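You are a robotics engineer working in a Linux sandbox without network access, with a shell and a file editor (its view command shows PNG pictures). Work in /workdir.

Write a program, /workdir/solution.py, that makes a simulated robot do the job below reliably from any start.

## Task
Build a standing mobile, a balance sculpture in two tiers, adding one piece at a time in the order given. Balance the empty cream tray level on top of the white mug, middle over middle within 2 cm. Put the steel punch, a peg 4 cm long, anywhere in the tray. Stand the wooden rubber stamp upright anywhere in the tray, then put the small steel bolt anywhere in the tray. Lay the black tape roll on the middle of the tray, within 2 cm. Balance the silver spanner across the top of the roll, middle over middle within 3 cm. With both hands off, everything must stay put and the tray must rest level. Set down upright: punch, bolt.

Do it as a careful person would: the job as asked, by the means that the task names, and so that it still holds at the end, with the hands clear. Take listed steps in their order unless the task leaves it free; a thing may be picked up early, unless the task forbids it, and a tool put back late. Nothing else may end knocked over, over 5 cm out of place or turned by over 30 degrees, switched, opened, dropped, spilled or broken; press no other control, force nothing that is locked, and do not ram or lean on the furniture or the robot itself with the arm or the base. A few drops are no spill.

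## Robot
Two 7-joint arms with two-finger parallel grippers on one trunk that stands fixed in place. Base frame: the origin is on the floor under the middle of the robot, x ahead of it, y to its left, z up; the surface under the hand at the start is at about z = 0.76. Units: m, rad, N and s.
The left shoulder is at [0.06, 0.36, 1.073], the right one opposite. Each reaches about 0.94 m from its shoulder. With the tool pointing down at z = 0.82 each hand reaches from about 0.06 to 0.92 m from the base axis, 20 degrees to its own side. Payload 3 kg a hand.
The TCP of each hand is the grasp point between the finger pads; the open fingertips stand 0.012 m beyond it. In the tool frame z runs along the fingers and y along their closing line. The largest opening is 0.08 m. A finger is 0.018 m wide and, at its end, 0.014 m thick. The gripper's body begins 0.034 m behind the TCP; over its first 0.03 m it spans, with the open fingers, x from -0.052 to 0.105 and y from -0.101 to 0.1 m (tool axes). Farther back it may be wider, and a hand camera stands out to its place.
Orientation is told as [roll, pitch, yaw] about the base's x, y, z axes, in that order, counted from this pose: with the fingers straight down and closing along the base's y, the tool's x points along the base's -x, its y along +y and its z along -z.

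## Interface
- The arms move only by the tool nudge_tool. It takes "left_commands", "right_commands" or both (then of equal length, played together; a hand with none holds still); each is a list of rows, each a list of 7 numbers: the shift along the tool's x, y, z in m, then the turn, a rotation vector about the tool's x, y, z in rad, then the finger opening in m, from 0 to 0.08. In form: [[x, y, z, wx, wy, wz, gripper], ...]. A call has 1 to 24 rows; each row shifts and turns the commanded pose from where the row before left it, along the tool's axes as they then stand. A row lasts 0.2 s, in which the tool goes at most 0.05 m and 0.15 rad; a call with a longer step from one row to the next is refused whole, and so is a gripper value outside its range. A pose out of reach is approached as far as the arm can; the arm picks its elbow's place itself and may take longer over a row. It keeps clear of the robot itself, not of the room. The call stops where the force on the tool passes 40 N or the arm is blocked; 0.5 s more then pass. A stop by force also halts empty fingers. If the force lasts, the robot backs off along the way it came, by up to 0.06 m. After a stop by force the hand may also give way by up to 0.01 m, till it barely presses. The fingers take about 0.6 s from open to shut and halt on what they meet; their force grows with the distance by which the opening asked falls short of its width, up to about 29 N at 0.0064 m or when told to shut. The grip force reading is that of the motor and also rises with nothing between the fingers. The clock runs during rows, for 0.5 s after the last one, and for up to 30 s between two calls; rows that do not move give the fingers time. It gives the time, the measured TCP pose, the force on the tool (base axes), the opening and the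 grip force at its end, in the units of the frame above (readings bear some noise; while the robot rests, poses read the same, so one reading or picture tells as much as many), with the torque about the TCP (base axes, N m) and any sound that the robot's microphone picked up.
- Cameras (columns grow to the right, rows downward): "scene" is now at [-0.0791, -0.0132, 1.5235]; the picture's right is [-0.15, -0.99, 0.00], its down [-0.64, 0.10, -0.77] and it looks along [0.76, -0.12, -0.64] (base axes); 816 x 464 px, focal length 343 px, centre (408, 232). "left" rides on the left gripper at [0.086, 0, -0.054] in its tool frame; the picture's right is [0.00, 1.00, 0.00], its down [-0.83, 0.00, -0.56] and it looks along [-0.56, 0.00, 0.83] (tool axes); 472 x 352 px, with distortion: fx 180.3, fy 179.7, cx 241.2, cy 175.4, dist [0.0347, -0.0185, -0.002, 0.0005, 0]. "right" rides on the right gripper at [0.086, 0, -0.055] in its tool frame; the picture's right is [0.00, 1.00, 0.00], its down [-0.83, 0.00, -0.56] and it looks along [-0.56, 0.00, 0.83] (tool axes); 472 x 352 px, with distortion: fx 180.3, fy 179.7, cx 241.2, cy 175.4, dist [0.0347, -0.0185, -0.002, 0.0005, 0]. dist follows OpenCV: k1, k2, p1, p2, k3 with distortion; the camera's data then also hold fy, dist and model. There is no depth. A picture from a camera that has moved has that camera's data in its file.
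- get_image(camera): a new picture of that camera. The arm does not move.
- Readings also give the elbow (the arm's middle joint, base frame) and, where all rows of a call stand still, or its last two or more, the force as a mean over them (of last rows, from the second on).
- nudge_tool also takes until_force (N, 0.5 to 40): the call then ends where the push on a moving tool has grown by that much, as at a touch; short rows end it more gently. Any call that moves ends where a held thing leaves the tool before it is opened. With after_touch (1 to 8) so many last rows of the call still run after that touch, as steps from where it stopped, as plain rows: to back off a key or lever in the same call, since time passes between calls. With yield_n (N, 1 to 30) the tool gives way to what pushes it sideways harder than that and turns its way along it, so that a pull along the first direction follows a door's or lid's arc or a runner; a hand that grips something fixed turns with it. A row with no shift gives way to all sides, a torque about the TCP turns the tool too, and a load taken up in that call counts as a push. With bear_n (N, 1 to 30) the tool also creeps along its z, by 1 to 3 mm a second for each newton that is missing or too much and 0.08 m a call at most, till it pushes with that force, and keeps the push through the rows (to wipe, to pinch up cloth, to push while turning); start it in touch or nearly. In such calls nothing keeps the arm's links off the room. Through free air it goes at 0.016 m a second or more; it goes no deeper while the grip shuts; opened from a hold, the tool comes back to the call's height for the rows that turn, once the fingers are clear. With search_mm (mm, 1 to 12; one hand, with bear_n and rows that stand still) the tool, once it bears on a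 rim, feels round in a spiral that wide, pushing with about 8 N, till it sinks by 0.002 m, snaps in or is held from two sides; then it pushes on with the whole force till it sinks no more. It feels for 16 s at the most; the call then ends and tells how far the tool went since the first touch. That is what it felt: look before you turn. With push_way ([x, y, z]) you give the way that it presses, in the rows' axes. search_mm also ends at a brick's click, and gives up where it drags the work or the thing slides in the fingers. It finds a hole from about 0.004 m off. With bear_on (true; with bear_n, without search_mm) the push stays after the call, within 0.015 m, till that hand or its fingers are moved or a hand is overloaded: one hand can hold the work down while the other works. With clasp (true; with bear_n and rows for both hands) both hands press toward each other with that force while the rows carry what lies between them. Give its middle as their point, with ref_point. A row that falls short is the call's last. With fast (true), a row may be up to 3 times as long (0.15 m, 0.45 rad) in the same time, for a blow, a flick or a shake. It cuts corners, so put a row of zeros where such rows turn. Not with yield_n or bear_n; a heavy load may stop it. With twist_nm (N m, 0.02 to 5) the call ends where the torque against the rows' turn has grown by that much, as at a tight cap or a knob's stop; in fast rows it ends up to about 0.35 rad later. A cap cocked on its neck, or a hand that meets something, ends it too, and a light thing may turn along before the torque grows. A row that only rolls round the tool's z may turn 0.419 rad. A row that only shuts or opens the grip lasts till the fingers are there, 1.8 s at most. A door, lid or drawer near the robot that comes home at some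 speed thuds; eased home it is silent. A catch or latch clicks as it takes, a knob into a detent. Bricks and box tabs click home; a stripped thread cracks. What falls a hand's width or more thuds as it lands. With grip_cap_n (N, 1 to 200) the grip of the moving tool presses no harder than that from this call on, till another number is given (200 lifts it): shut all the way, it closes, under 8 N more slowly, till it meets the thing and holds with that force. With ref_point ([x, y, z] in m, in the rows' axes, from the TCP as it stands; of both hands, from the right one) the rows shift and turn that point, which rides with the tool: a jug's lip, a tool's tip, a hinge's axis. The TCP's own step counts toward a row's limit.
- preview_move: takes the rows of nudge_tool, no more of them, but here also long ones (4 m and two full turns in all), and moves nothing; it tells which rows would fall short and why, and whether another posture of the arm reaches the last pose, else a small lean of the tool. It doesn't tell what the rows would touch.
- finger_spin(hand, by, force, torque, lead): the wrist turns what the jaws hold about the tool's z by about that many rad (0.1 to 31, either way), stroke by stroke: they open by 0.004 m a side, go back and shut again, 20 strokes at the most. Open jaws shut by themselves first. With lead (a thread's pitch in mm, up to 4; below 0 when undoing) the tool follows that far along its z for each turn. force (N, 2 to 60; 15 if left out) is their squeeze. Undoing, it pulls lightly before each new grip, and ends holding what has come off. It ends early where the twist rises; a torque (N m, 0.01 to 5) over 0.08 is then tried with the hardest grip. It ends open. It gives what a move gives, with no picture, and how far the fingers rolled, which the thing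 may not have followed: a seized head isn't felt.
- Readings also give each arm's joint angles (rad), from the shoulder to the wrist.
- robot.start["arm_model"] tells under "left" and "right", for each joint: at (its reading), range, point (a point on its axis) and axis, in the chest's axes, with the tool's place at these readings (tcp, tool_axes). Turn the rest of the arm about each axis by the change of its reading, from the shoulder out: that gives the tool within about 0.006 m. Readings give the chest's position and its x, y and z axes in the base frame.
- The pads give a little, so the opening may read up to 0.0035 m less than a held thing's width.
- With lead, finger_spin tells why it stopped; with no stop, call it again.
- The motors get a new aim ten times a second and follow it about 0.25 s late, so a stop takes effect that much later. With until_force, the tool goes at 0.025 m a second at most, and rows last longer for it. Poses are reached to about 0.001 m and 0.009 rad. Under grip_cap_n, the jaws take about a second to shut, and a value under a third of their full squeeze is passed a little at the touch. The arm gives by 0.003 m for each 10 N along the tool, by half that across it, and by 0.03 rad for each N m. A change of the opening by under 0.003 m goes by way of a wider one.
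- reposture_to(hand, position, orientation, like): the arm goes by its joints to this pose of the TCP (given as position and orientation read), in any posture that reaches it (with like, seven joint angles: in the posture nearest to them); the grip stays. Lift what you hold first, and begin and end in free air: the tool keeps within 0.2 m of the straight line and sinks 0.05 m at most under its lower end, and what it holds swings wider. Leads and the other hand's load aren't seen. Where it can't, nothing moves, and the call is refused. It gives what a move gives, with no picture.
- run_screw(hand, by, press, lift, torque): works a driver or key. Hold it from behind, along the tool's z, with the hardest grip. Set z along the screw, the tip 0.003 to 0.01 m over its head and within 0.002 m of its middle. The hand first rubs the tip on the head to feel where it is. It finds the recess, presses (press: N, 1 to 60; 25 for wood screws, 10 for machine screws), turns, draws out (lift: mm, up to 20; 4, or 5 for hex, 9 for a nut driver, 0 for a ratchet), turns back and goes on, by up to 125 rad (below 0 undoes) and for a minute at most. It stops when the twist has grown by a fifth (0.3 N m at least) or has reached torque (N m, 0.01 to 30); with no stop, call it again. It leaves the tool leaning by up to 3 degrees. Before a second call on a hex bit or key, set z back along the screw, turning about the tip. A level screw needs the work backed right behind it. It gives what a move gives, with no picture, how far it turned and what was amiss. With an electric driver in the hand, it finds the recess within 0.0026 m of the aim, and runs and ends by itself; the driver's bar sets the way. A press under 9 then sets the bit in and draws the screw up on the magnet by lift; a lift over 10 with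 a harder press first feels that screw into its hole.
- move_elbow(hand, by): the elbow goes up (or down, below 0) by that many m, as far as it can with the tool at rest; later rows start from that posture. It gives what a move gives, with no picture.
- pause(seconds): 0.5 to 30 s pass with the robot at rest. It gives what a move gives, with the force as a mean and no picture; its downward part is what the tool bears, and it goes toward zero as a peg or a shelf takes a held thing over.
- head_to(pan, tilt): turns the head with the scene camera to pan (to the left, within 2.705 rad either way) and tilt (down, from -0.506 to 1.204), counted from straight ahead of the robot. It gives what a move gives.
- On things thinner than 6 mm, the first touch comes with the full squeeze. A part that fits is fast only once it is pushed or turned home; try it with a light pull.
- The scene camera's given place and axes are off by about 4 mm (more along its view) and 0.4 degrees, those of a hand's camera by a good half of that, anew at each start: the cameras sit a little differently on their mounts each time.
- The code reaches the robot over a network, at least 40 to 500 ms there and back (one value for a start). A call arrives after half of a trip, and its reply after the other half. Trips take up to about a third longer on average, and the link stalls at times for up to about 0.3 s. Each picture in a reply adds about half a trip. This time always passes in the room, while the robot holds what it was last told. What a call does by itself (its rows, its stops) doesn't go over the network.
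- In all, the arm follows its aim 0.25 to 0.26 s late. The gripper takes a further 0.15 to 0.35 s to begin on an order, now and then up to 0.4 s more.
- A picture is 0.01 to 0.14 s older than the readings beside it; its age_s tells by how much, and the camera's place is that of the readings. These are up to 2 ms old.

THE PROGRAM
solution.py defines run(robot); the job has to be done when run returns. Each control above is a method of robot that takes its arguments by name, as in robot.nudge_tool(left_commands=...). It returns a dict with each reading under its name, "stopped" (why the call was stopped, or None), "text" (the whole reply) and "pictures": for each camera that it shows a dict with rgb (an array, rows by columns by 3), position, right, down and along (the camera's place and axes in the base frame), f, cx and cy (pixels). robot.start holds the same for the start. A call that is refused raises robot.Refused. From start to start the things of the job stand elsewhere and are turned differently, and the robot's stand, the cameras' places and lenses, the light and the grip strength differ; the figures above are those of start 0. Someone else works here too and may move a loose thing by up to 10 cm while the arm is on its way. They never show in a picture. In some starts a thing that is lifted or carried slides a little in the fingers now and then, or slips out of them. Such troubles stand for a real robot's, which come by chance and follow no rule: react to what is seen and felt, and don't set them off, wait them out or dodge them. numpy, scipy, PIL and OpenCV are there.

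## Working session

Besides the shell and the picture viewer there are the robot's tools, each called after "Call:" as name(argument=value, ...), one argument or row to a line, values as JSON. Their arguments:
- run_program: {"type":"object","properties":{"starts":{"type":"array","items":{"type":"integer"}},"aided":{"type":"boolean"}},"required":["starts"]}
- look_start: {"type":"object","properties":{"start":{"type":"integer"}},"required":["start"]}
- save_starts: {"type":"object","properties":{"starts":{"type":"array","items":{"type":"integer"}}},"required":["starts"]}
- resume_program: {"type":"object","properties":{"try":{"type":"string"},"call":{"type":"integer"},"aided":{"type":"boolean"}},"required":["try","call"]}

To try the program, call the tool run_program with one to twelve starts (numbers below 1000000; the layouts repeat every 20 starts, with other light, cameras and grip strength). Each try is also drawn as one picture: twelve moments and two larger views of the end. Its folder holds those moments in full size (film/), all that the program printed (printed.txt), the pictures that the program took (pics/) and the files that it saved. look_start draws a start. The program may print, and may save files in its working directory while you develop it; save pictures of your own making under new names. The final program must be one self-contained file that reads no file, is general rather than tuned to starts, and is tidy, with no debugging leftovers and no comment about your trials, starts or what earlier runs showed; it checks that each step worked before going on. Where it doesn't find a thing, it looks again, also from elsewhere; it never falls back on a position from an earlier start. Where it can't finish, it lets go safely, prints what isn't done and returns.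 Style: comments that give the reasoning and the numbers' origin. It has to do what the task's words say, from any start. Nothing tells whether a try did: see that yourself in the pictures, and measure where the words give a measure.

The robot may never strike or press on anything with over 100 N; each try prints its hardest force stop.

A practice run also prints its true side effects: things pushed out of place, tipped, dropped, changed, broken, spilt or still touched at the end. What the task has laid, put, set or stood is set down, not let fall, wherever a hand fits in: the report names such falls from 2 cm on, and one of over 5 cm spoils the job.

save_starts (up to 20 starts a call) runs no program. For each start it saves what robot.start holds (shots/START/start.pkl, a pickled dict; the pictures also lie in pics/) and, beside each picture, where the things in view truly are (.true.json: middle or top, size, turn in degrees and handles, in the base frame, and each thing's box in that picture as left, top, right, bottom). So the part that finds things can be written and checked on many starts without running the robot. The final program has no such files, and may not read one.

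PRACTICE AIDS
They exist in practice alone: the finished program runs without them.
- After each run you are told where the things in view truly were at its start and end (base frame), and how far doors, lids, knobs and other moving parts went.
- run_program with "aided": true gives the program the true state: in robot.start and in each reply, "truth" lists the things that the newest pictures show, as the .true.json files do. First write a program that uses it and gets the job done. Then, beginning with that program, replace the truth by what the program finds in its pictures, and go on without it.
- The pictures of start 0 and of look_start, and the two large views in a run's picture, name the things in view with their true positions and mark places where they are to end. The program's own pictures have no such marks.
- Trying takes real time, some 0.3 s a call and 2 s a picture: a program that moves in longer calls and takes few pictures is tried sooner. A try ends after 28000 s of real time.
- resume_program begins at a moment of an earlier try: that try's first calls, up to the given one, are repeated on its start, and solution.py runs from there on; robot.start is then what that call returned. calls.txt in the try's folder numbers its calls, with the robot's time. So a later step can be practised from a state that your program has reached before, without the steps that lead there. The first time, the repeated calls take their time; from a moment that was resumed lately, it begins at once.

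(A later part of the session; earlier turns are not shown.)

```bash
cd /workdir; cat src/a_geometry.py src/d_view.py
```

```text
import itertools
from collections import namedtuple

import cv2
import numpy as np
from scipy import ndimage, optimize, spatial
from scipy.spatial.transform import Rotation

# --------------------------------------------------------------------------------------
# Frames. Every pose is a 4 x 4 matrix in the base frame; lengths in m, angles in rad.
# --------------------------------------------------------------------------------------

BENCH_Z = 0.76                               # height of the work surface, from the brief
UP = np.array([0.0, 0.0, 1.0])
FINGERS_DOWN = np.diag([-1.0, 1.0, -1.0, 1.0])   # the tool's axes at roll = pitch = yaw = 0
TURNS = np.arange(24) * np.pi / 12               # the directions that are tried


def frame(position=(0, 0, 0), yaw=0.0, pitch=0.0, roll=0.0):
    pose = np.eye(4)
    cy, sy, cp, sp = np.cos(yaw), np.sin(yaw), np.cos(pitch), np.sin(pitch)
    cr, sr = np.cos(roll), np.sin(roll)
    pose[:3, :3] = [[cy * cp, cy * sp * sr - sy * cr, cy * sp * cr + sy * sr],
                    [sy * cp, sy * sp * sr + cy * cr, sy * sp * cr - cy * sr],
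                    [-sp, cp * sr, cp * cr]]
    pose[:3, 3] = position
    return pose


def tool_frame(position, yaw, pitch=0.0):
    """A tool pose. A pitch above 0 lifts the camera's side of the hand."""
    return frame(position, yaw, pitch) @ FINGERS_DOWN


def inverse(pose):
    back = np.eye(4)
    back[:3, :3] = pose[:3, :3].T
    back[:3, 3] = -pose[:3, :3].T @ pose[:3, 3]
    return back


def transform(pose, points):
    return np.asarray(points, float) @ pose[:3, :3].T + pose[:3, 3]


def shifted(pose, by):
    moved = pose.copy()
    moved[:3, 3] += by
    return moved


def at_height(pose, z):
    return shifted(pose, (z - pose[2, 3]) * UP)


def yaw_of(pose):
    """Taken from the y axis, which stays level when a tool pitches or a peg lies down."""
    return np.arctan2(-pose[..., 0, 1], pose[..., 1, 1])


def pitch_of(tool):
    return np.arctan2(tool[2, 0], -tool[2, 2])


def tilt_of(pose):
    return np.arccos(np.clip(pose[2, 2], -1, 1))


def wrap(angle):
    return (angle + np.pi) % (2 * np.pi) - np.pi


def unit(vectors):
    return vectors / np.maximum(np.linalg.norm(vectors, axis=-1, keepdims=True), 1e-9)


def heading(angle):
    return np.array([np.cos(angle), np.sin(angle), 0.0])


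def apart(a, b):
    """Horizontal distance between two poses."""
    return np.linalg.norm(a[:2, 3] - b[:2, 3])


def turn_between(a, b):
    """Rotation vector from pose a to pose b, in a's axes."""
    return Rotation.from_matrix(a[:3, :3].T @ b[:3, :3]).as_rotvec()


def between(a, b, share):
    """The pose that share of the way from a to b."""
    pose = shifted(a, share * (b[:3, 3] - a[:3, 3]))
    pose[:3, :3] = a[:3, :3] @ Rotation.from_rotvec(share * turn_between(a, b)).as_matrix()
    return pose


def lattice(low, high, spacing):
    """Points that fill a box."""
    return np.array(list(itertools.product(*[np.linspace(a, b, int(np.ceil((b - a) / spacing)) + 1)
                                             for a, b in zip(low, high)])))


# --------------------------------------------------------------------------------------
# The things. Each has its origin in the middle of its underside and its x along its
# length. Overall sizes are the things' own; the others were measured in close-ups.
# --------------------------------------------------------------------------------------

def polygon(corners, z):
    """A level loop through the corners, with points at most 5 mm apart."""
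    corners = np.asarray(corners, float)
    sides = [np.linspace(a, b, int(np.ceil(np.linalg.norm(b - a) / 0.005)), endpoint=False)
             for a, b in zip(corners, np.roll(corners, -1, 0))]
    return np.pad(np.vstack(sides), ((0, 0), (0, 1)), constant_values=z)


def circle(radius, z, x=0.0, sides=None):
    sides = sides or max(16, int(radius / 0.0007))
    return polygon([radius * heading(2 * np.pi * k / sides)[:2] + (x, 0) for k in range(sides)], z)


def box(half_x, half_y, z, corner=0.0003, x=0.0):
    hubs = np.array([(1, 1), (-1, 1), (-1, -1), (1, -1)]) * (half_x - corner, half_y - corner) + (x, 0)
    arc = np.linspace(0, 1, 5 if corner > 0.003 else 2)
    return polygon([hub + corner * heading((k + s) * np.pi / 2)[:2] for k, hub in enumerate(hubs) for s in arc], z)


def plate(thickness, *corners):
    """A flat part of the spanner, given in mm; its middle plane is 4.2 mm up."""
    return [polygon(np.divide(corners, 1000), 0.0042 + side * thickness / 2000) for side in (-1, 1)]


# parts: convex bodies, each spanned by some loops; marks: further edges, each a loop on
# the top of the part with that number.
Shape = namedtuple("Shape", "parts marks")
MUG_TOP, TRAY_FLOOR, TRAY_TOP, ROLL_TOP = 0.095, 0.004, 0.025, 0.048
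SHAPES = {
    "mug": Shape([[circle(0.037, 0), circle(0.040, MUG_TOP)],
                  [box(0.012, 0.006, 0.023, x=0.05), box(0.019, 0.006, 0.041, x=0.058),     # handle
                   box(0.019, 0.006, 0.063, x=0.058), box(0.012, 0.006, 0.078, x=0.05)]],
                 [(0, circle(0.040, MUG_TOP)), (0, circle(0.0355, MUG_TOP))]),
    "tray": Shape([[box(0.108, 0.093, 0, 0.012), box(0.110, 0.095, TRAY_TOP, 0.012)]],
                  [(0, box(0.106, 0.091, TRAY_TOP, 0.008))]),
    "punch": Shape([[box(0.011, 0.008, 0), box(0.011, 0.008, 0.009)],                        # foot
                    [circle(0.0048, 0.009), circle(0.0048, 0.0395)]],                        # shank
                   [(0, box(0.011, 0.008, 0.009)), (1, circle(0.0048, 0.0395))]),
    "stamp": Shape([[box(0.026, 0.013, 0), box(0.026, 0.013, 0.018)],                        # block
                    [circle(0.007, 0.018), circle(0.007, 0.0415)],                           # neck
                    [circle(0.007, 0.0415), circle(0.0132, 0.057), circle(0.0075, 0.070)]],  # knob
                   []),
    "bolt": Shape([[circle(0.0076, 0, sides=6), circle(0.0076, 0.0052, sides=6)],            # head
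                   [circle(0.004, 0.0052), circle(0.004, 0.026)]],                           # shank
                  [(1, circle(0.004, 0.026))]),
    "roll": Shape([[circle(0.0575, 0), circle(0.0575, ROLL_TOP)]],
                  [(0, circle(radius, ROLL_TOP)) for radius in (0.0575, 0.0412, 0.038)]),    # with its core
    "spanner": Shape([[circle(0.0105, 0, -0.0765), circle(0.0105, 0.0084, -0.0765)],         # ring
                      plate(3, (-68, 6.5), (-68, -6.5), (41, -6.7), (41, 6.7)),              # shaft
                      plate(3, (39, 6.6), (39, -6.6), (64, -10), (68, -4), (66, 8.3)),       # its flare
                      plate(5, (59, 5.5), (82, 11), (78, 14.5), (72, 15.3), (64, 12.5)),     # jaws
                      plate(5, (60, -9), (70, -14), (78, -12.5), (83, -9), (86, -3.3))],
                     [(0, circle(0.007, 0.0084, -0.0765))]),
}
SHAFT_UNDER = 0.0027                                     # the spanner's shaft, over its ring's face
PIECES = ("punch", "stamp", "bolt", "roll", "spanner")   # what goes on the tray, in order
STEPS = ("tray",) + PIECES
RIMS = {name: np.vstack(sum(shape.parts, []) + [loop for _, loop in shape.marks]) for name, shape in SHAPES.items()}


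def resting(name, pitch=0.0, roll=0.0):
    """A thing tipped by these angles, with its middle over the origin and lying on z = 0."""
    pose = frame(pitch=pitch, roll=roll)
    points = transform(pose, RIMS[name])
    offset = -(points.min(0) + points.max(0)) / 2
    return shifted(pose, [offset[0], offset[1], -points[:, 2].min()])


# How a thing may rest: as it should, or as after a fall. A fallen peg lies on its foot's
# edge and its tip, or stands on its tip; the spanner may stand on edge or lie on its other face.
RESTS = {name: [np.eye(4)] for name in SHAPES}
RESTS["punch"] += [resting("punch", roll=1.675), resting("punch", pitch=1.771), resting("punch", roll=np.pi)]
RESTS["stamp"] += [resting("stamp", roll=np.pi / 2), resting("stamp", pitch=1.89)]
RESTS["bolt"] += [resting("bolt", roll=1.68), resting("bolt", roll=np.pi)]
RESTS["spanner"] += [resting("spanner", roll=roll) for roll in (np.pi, np.pi / 2, -np.pi / 2)]
PEGS = ("punch", "bolt")


def rest_of(name, pose):
    return max(RESTS[name], key=lambda rest: rest[2, :3] @ pose[2, :3])


def stance(name, pose):
    """The frame of the surface that a thing rests on: level, unless it has lodged aslant."""
    return pose @ inverse(rest_of(name, pose))


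def fallen(pose):
    """Whether a thing lies on its side, or leans."""
    return abs(pose[2, 2]) < 0.94


def on_edge(name, pose):
    return name == "spanner" and abs(pose[2, 1]) > 0.7


def upright(name, pose):
    """Either face of the spanner will do."""
    return not fallen(pose) and (pose[2, 2] > 0 or name == "spanner")


def extent(name, pose):
    """The heights of a thing's lowest and highest points."""
    heights = transform(pose, RIMS[name])[:, 2]
    return heights.min(), heights.max()


def middle(name, pose):
    """The point under a thing's middle, on what carries it."""
    place = transform(pose, RIMS[name][:, 2].max() / 2 * UP)
    return np.array([place[0], place[1], extent(name, pose)[0]])


def raised(name, pose):
    """Whether a thing is up on the mug or on what that carries."""
    return extent(name, pose)[0] > BENCH_Z + MUG_TOP / 2


def tray_is_up(things):
    return "tray" in things and raised("tray", things["tray"]) and not fallen(things["tray"])


def without(things, *names):
    return {name: pose for name, pose in things.items() if name not in names}


def level_under(name, place, things):
    """The height at which a thing comes to rest that is let go over this place."""
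    def over(other, radius):
        return other in things and np.linalg.norm(place[:2] - things[other][:2, 3]) < radius
    if name == "tray":
        return BENCH_Z + MUG_TOP * over("mug", 0.13)
    if name == "spanner" and over("roll", 0.055):
        return things["roll"][2, 3] + ROLL_TOP - SHAFT_UNDER
    if name != "mug" and "tray" in things and in_tray(things["tray"], place + UP):
        return things["tray"][2, 3] + TRAY_FLOOR
    return BENCH_Z


def in_tray(tray, points):
    """Which points are inside the tray's walls, or above there."""
    local = transform(inverse(tray), points)
    return (np.abs(local[..., 0]) < 0.106) & (np.abs(local[..., 1]) < 0.091) & (local[..., 2] > 0.001)


def over_or_under(tray, points, margin):
    """Which points are within the tray's outline, widened by the margin."""
    return np.all(np.abs(transform(inverse(tray), points)[..., :2]) < np.add((0.110, 0.095), margin), -1)


def shaft_supports(points, things):
    """The heights at which the sculpture would carry the spanner's shaft over these points."""
    tray = things["tray"]
    heights = np.select([in_tray(tray, points + UP), over_or_under(tray, points, 0.001)],
                        [tray[2, 3] + TRAY_FLOOR + SHAFT_UNDER, tray[2, 3] + TRAY_TOP], 0.0)
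    if "roll" in things:
        radii = np.linalg.norm(points[..., :2] - things["roll"][:2, 3], axis=-1)
        heights[(radii > 0.038) & (radii < 0.0575)] = things["roll"][2, 3] + ROLL_TOP
    return heights


def spanner_on_roll(things):
    """Whether the spanner lies level on top of the roll."""
    if not {"spanner", "roll"} <= set(things):
        return False
    spanner, roll = things["spanner"], things["roll"]
    return (apart(spanner, roll) < 0.06 and tilt_of(stance("spanner", spanner)) < 0.1
            and abs(spanner[2, 3] - roll[2, 3] - ROLL_TOP) < 0.015)


def neighbours(things, *taken):
    """The things that a hand keeps clear of in taking others. To a spanner that lies on it, the
    roll is no obstacle but the ground."""
    ground = ["roll"] if "spanner" in taken and spanner_on_roll(things) else []
    return without(things, *taken, *ground)


def obstacle_points(things):
    """The things' edges, each continued down to the bench: a hand comes from above, so
    it can't use the space under an overhang."""
    points = np.vstack([transform(pose, RIMS[name]) for name, pose in things.items()]
                       + [np.zeros((0, 3))])
    cells, index = np.unique(np.round(points[:, :2] / 0.003), axis=0, return_inverse=True)
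    tops = np.zeros(len(cells))
    np.maximum.at(tops, index.ravel(), points[:, 2])
    columns = np.c_[cells * 0.003, tops]
    layers = np.vstack([columns - drop * UP for drop in np.arange(0, 0.18, 0.025)])
    return layers[layers[:, 2] > BENCH_Z]


# --------------------------------------------------------------------------------------
# Pictures, and fitting the things' shapes to the edges in them.
# --------------------------------------------------------------------------------------

# A finger as the hand camera sees it, in mm: across the finger, out from the pad's face,
# along the tool. First as three convex pieces, each between two sections (half width,
# inner face, outer face, place); then as the straight edges that always stand out.
FINGER_PIECES = [((9.5, 0.3, 14.7, 10), (9.5, 0.3, 14.7, -7)), ((9.5, 7, 16, -6), (10.5, 17, 27, -22)),
                 ((10.5, 11, 27, -22), (10.5, 11, 27, -36))]
FINGER_LINES = [((9, 0, 9.2), (9, 14, 9.2)), ((9, 14, 9.2), (9, 14, -6)), ((9, 9, 9.2), (9, 9, -6)),
                ((9, 15.3, -6.2), (9, 26.2, -22)), ((9, 8, -6), (-9, 8, -6)), ((-9, 8, -6), (-9, 0, -6))]

Fit = namedtuple("Fit", "score seen pose")


def camera_pose(picture):
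    pose = frame(picture["position"])
    pose[:3, :3] = np.transpose([picture[key] for key in ("right", "down", "along")])
    return pose


class View:
    """One picture with its camera's pose; arm is the arm that carries the camera, if any."""

    def __init__(self, picture, camera, arm=None):
        self.rgb = np.asarray(picture["rgb"], np.float32)
        self.eye, self.axes = camera[:3, 3], camera[:3, :3].T
        self.focal = np.array([picture["f"], picture.get("fy", picture["f"])])
        self.centre = np.array([picture["cx"], picture["cy"]]) - 0.5    # counted to a pixel's middle
        self.lens = np.array(picture.get("dist", np.zeros(5)), float)
        self.size = np.array(self.rgb.shape[1::-1])
        self.open = np.pad(np.ones(self.size[::-1] - 6, np.float32), 3)   # 1 where it shows the room
        self.on_hand = arm is not None
        if arm:
            self.blank_hand(arm)
        self.fields = {0: self.edge_field()}
        self.colours = colours(self)

    def blank_hand(self, arm):
        body = self.project(transform(arm.tool, [(0.009, 0.06, -0.032)]))
        self.open[int(body[0, 1]):] = 0
        for side, piece in itertools.product((-1, 1), FINGER_PIECES):
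            corners = [(x * half, side * (500 * arm.gap + y), z)
                       for half, inner, outer, z in piece for x in (-1, 1) for y in (inner, outer)]
            pixels = self.project(transform(arm.tool, np.divide(corners, 1000)))
            cv2.fillConvexPoly(self.open, cv2.convexHull(pixels.round().astype(np.int32)), 0)

    def project(self, points):
        """Pixels of points; those behind the camera or far out of view come out as -1000."""
        local = (points - self.eye) @ self.axes.T
        depth = np.maximum(local[..., 2], 1e-3)
        x, y = local[..., 0] / depth, local[..., 1] / depth
        k1, k2, p1, p2, k3 = self.lens
        r2 = np.minimum(x * x + y * y, 4.0)
        radial = 1 + r2 * (k1 + r2 * (k2 + r2 * k3))
        pixels = np.stack([x * radial + 2 * p1 * x * y + p2 * (r2 + 2 * x * x),
                           y * radial + p1 * (r2 + 2 * y * y) + 2 * p2 * x * y], -1) * self.focal + self.centre
        pixels[r2 >= 3.6] = -1000
        return pixels

    @staticmethod
    def sample(image, pixels):
        flat = np.asarray(pixels, np.float32).reshape(-1, 2)
        padded = np.pad(flat, ((0, 1024 - len(flat) % 1024), (0, 0))).reshape(-1, 1024, 2)
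        values = cv2.remap(image, padded, None, cv2.INTER_LINEAR)
        return values.reshape(-1, *image.shape[2:])[:len(flat)].reshape(pixels.shape[:-1] + image.shape[2:])

    def edge_field(self):
        """The direction of each edge as a vector of twice its angle, so that it doesn't matter
        which side is lighter. Its length is about 1 on any clear edge, whatever its contrast."""
        levels = cv2.GaussianBlur(np.log(self.rgb + 25), (0, 0), 0.6)
        gx, gy = (cv2.Sobel(levels, cv2.CV_32F, *order) / 8 for order in ((1, 0), (0, 1)))
        xx, xy, yy = (gx * gx).sum(2), (gx * gy).sum(2), (gy * gy).sum(2)
        strength = np.sqrt(xx + yy) + 1e-6
        peak = cv2.dilate(strength, np.ones((3, 3)))
        floor = max(0.03, 3 * np.median(strength))      # what grain alone gives
        scale = self.open / strength / np.hypot(peak, floor)
        return np.dstack([(xx - yy) * scale, 2 * xy * scale]).astype(np.float32)

    def crossings(self, points, directions):
        """What the edge field holds on edges that run through the points in these directions."""
        dx, dy = np.moveaxis(unit(self.project(points + 0.001 * directions) - self.project(points)), -1, 0)
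        return np.stack([dy * dy - dx * dx, -2 * dx * dy], -1).astype(np.float32)

    def field(self, level):
        """The edges, spread over about 2 ** level / 2 pixels."""
        if level not in self.fields:
            self.fields[level] = cv2.GaussianBlur(self.fields[0], (0, 0), 2 ** level / 2)
        return self.fields[level]


def shadow(eye, points):
    """Where points appear on a level plane 1 m under an eye: a picture without lens or
    border, for telling what hides what."""
    return (points[:, :2] - eye[:2]) / np.maximum(eye[2] - points[:, 2:], 0.003)


def contour(eye, part, pose):
    """The loop round a convex part as the eye sees it."""
    points = transform(pose, np.vstack(part))
    return points[cv2.convexHull(shadow(eye, points).astype(np.float32), returnPoints=False)[:, 0]]


def covers(eye, loop, points, margin):
    """Which points appear inside a convex loop, by more than margin (m)."""
    corners, spots = shadow(eye, loop), shadow(eye, points)
    inward = unit(np.roll(corners, -1, 0) - corners) @ np.array([[0, 1], [-1, 0]])
    depth = (spots @ inward.T - np.sum(corners * inward, 1)).min(1)
    return depth * (eye[2] - points[:, 2]) > margin


def along(loop, spacing):
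    """Evenly spaced points on a loop, and its direction at each."""
    sides = np.roll(loop, -1, 0) - loop
    ends = np.cumsum(np.linalg.norm(sides, axis=1))
    count = max(14, int(ends[-1] / spacing))
    marks = (np.arange(count) + 0.5) * ends[-1] / count
    k = np.searchsorted(ends, marks)
    directions = unit(sides[k])
    return loop[k] + sides[k] - directions * (ends[k] - marks)[:, None], directions


def along_walls(eye, tray, points):
    """Which points appear on the tray's walls, whose straight edges would pass for the spanner's."""
    outside = contour(eye, SHAPES["tray"].parts[0], tray)
    floor, rim = (contour(eye, [box(0.105, 0.090, z, 0.008)], tray) for z in (TRAY_FLOOR, TRAY_TOP))
    return covers(eye, outside, points, -0.003) & ~(covers(eye, floor, points, 0.002) & covers(eye, rim, points, 0.002))


def screen(eye, name, pose, things):
    """A test for which points of a thing are hidden: those that appear within another thing and
    are under it or behind it, and those behind the walls of the tray that the thing is in."""
    others = [(other, other_pose, [contour(eye, part, other_pose) for part in SHAPES[other].parts])
              for other, other_pose in without(things, name).items()]
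    window = None
    if name != "tray" and "tray" in things and in_tray(things["tray"], middle(name, pose)):
        window = contour(eye, [SHAPES["tray"].marks[0][1]], things["tray"])

    def hidden(points):
        result, distances = np.zeros(len(points), bool), np.linalg.norm((points - eye)[:, :2], axis=1)
        for other, other_pose, loops in others:
            low, high = extent(other, other_pose)
            behind = (distances > np.linalg.norm((other_pose[:3, 3] - eye)[:2])) & (other != "tray")
            beyond = points[:, 2] < np.where(behind, high, low) - 0.002
            for loop in loops if beyond.any() else ():
                result |= beyond & covers(eye, loop, points, -0.002)
        if window is not None:
            result |= (points[:, 2] < window[0, 2]) & ~covers(eye, window, points, -0.003)
        if name == "spanner" and "tray" in things:
            result |= along_walls(eye, things["tray"], points) & (np.abs(transform(inverse(pose), points)[:, 0]) < 0.06)
        return result
    return hidden


def edges(view, name, pose, hidden=None):
    """The edges that a thing shows to the camera: points, directions, and whether each is in sight."""
    shape = SHAPES[name]
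    loops = [contour(view.eye, part, pose) for part in shape.parts]
    distances = np.array([np.linalg.norm(loop.mean(0) - view.eye) for loop in loops])
    marks = [(k, transform(pose, loop)) for k, loop in shape.marks]
    marks = [(k, loop) for k, loop in marks if (view.eye - loop[0]) @ pose[:3, 2] > 0]
    spacing = np.ptp(RIMS[name], axis=0).max() / 28
    samples = [along(loop, spacing) for loop in loops + [loop for _, loop in marks]]
    owner = np.repeat(list(range(len(loops))) + [k for k, _ in marks], [len(points) for points, _ in samples])
    points, directions = (np.vstack(column) for column in zip(*samples))
    shown = np.ones(len(points), bool)
    for k, loop in enumerate(loops):
        # The mug's and the spanner's parts run into each other with no edge between them.
        behind = owner != k if name == "spanner" else owner > k if name == "mug" else distances[owner] > distances[k]
        if behind.any():
            shown &= ~(behind & covers(view.eye, loop, points, 0.0003))
    points, directions = points[shown], directions[shown]
    in_sight = view.sample(view.open, view.project(points)) > 0.99
    return points, directions, in_sight & ~hidden(points) if hidden else in_sight


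def moved(pose, motion, hub):
    """A pose after a motion: a shift and a rotation vector about the hub."""
    change = frame(hub + motion[:3])
    change[:3, :3] = Rotation.from_rotvec(motion[3:]).as_matrix()
    return change @ frame(-hub) @ pose


def fit_edges(view, edges_at, pose, freedoms, hub=None, rounds=6):
    """The pose within the freedoms (rows of greatest motions about the hub) whose edges best
    match the picture. Each round tries a grid of motions on edges blurred to suit the grid,
    and leaves the next round a little more than one grid step to search."""
    freedoms = np.array(freedoms, float)
    used, left = np.zeros(len(freedoms)), np.ones(len(freedoms))
    steps = 5 if len(freedoms) < 4 else 3
    for _ in range(rounds):
        points, directions, in_sight = edges_at(pose)
        if in_sight.sum() < 10:
            return Fit(0.0, 0.0, pose)
        points, directions, pivot = points[in_sight], directions[in_sight], pose[:3, 3] if hub is None else hub
        pixels = view.project(points)
        normals = view.crossings(points, directions)
        speeds = freedoms[:, None, :3] + np.cross(freedoms[:, None, 3:], points - pivot)
        slopes = 100 * (view.project(points + 0.01 * speeds) - pixels)
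        spans = left * np.percentile(np.linalg.norm(slopes, axis=2), 75, axis=1)
        # A blur of more than a fourteenth of its size would wipe a small thing out.
        steps = int(np.clip(14 * spans.max() / np.ptp(pixels, axis=0).max(), steps, 3 * steps))
        mesh = max(spans.max() / steps, 0.25)      # of the grid, in pixels
        counts = np.ceil(spans / mesh - 1e-6).clip(1, steps).astype(int)
        grid = left * np.array(list(itertools.product(*[np.linspace(-1, 1, 2 * n + 1) for n in counts])))
        grid = grid[np.abs(used + grid).max(1) < 1.4]
        field = view.field(int(np.clip(np.log2(mesh) + 0.8, 0, 5)))
        values = view.sample(field, pixels + np.tensordot(grid, slopes, 1))
        scores = values.reshape(len(grid), -1) @ normals.ravel() / len(points)
        # The second term keeps a thing where it was along a freedom that the picture doesn't tell.
        best = np.argmax(scores - 0.003 * np.sum((used + grid) ** 2, 1))
        pose, used = moved(pose, grid[best] @ freedoms, pivot), used + grid[best]
        if mesh == 0.25:
            break
        left, steps = left * np.minimum(1.3 / counts, 1), 3
    return Fit(scores[best], in_sight.mean(), pose)


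def sliding(surface, length, width, turn):
    """The freedoms of a thing that slides along the x and y of a surface, and turns on it."""
    x, y, z = surface[:3, :3].T
    return [(*length * x, 0, 0, 0), (*width * y, 0, 0, 0)] + [(0, 0, 0, *turn * z)] * (turn > 0)


def camera_on_hand(picture, arm):
    """A hand camera's pose in the tool frame. Its given place is off by up to 6 mm, so it is
    measured against the fingers in the picture."""
    lines = np.array([[(x, side * (500 * arm.gap + y), z) for x, y, z in line]
                      for side in (-1, 1) for line in FINGER_LINES]) / 1000
    points = np.linspace(lines[:, 0], lines[:, 1], 12)[1:-1]
    directions = np.broadcast_to(unit(lines[:, 1] - lines[:, 0]), points.shape).reshape(-1, 3)
    view = View(picture, camera_pose(picture))
    fit = fit_edges(view, lambda pose: (transform(pose, points.reshape(-1, 3)), directions @ pose[:3, :3].T,
                                        np.ones(len(directions), bool)),
                    arm.tool, np.c_[view.axes * [[0.006], [0.006], [0.012]], np.zeros((3, 3))])
    return inverse(fit.pose if fit.score > 0.4 else arm.tool) @ camera_pose(picture)


class Bench:
    """What is known of the bench top, on a 5 mm grid."""

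    CELL, CORNER, SHAPE = 0.005, np.array([-0.3, -1.3]), (280, 520)
    GRID = np.dstack([np.indices(SHAPE).transpose(1, 2, 0) * CELL + CORNER, np.full(SHAPE, BENCH_Z)])

    def __init__(self):
        self.bare = np.zeros(self.SHAPE, bool)      # seen green, or covered by a thing of the job
        self.top = np.zeros(self.SHAPE, bool)       # within the bench's edges

    def add(self, view):
        red, green, blue = cv2.GaussianBlur(view.rgb, (0, 0), 1.0).transpose(2, 0, 1)
        is_green = ((green > 1.25 * red + 4) & (green > blue)).astype(np.float32)
        self.bare |= view.sample(is_green * view.open, view.project(self.GRID)) > 0.9
        patches, count = ndimage.label(self.bare)
        if count:       # an arm may cut the bench in two in a picture; small patches are something else
            areas = np.bincount(patches[self.bare])
            self.top = self.outline(self.GRID[areas[patches] > 0.2 * areas.max()])

    def outline(self, points, margin=0.0):
        """The cells within the convex hull of the points, widened by the margin."""
        corners = cv2.convexHull(np.round((points[:, 1::-1] - self.CORNER[::-1]) / self.CELL * 8).astype(np.int32))
        mask = cv2.fillConvexPoly(np.zeros(self.SHAPE, np.uint8), corners, 1, shift=3)
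        return cv2.polylines(mask, [corners], True, 1, max(round(2 * margin / self.CELL), 1), shift=3) > 0

    def at(self, values, points):
        """The values of a map under the points."""
        cells = np.round((np.asarray(points)[..., :2] - self.CORNER) / self.CELL).astype(int)
        cells = np.clip(cells, 0, np.array(self.SHAPE) - 1)
        return values[cells[..., 0], cells[..., 1]]

    def clutter(self):
        """Where something else stands on the bench; specks of glare are left out."""
        return ndimage.binary_opening(self.top & ~self.bare, np.ones((3, 3)))

    def covered_by(self, things):
        cells = np.zeros(self.SHAPE, bool)
        for name, pose in things.items():
            cells |= self.outline(transform(pose, RIMS[name]))
        return cells

    def room(self, blocked):
        """A map of the distance to the nearest blocked cell."""
        return cv2.distanceTransform((~blocked).astype(np.uint8), cv2.DIST_L2, 5) * self.CELL

    def relief(self, things, margin):
        """A map of the heights to be cleared, each widened by the margin. The clutter within
        reach is up to 45 mm high. The raised tray gets a wider berth: what slips out of
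        a hand climbing beside it should land where a hand fits in."""
        heights = np.where(self.room(self.clutter()) < 0.01, 0.045, 0.0)
        for name, pose in things.items():
            for part in SHAPES[name].parts:
                points = transform(pose, np.vstack(part))
                cells = self.outline(points, margin * (2.5 if name == "tray" and raised(name, pose) else 1))
                heights[cells] = np.maximum(heights[cells], points[:, 2].max() - BENCH_Z)
        return heights
```

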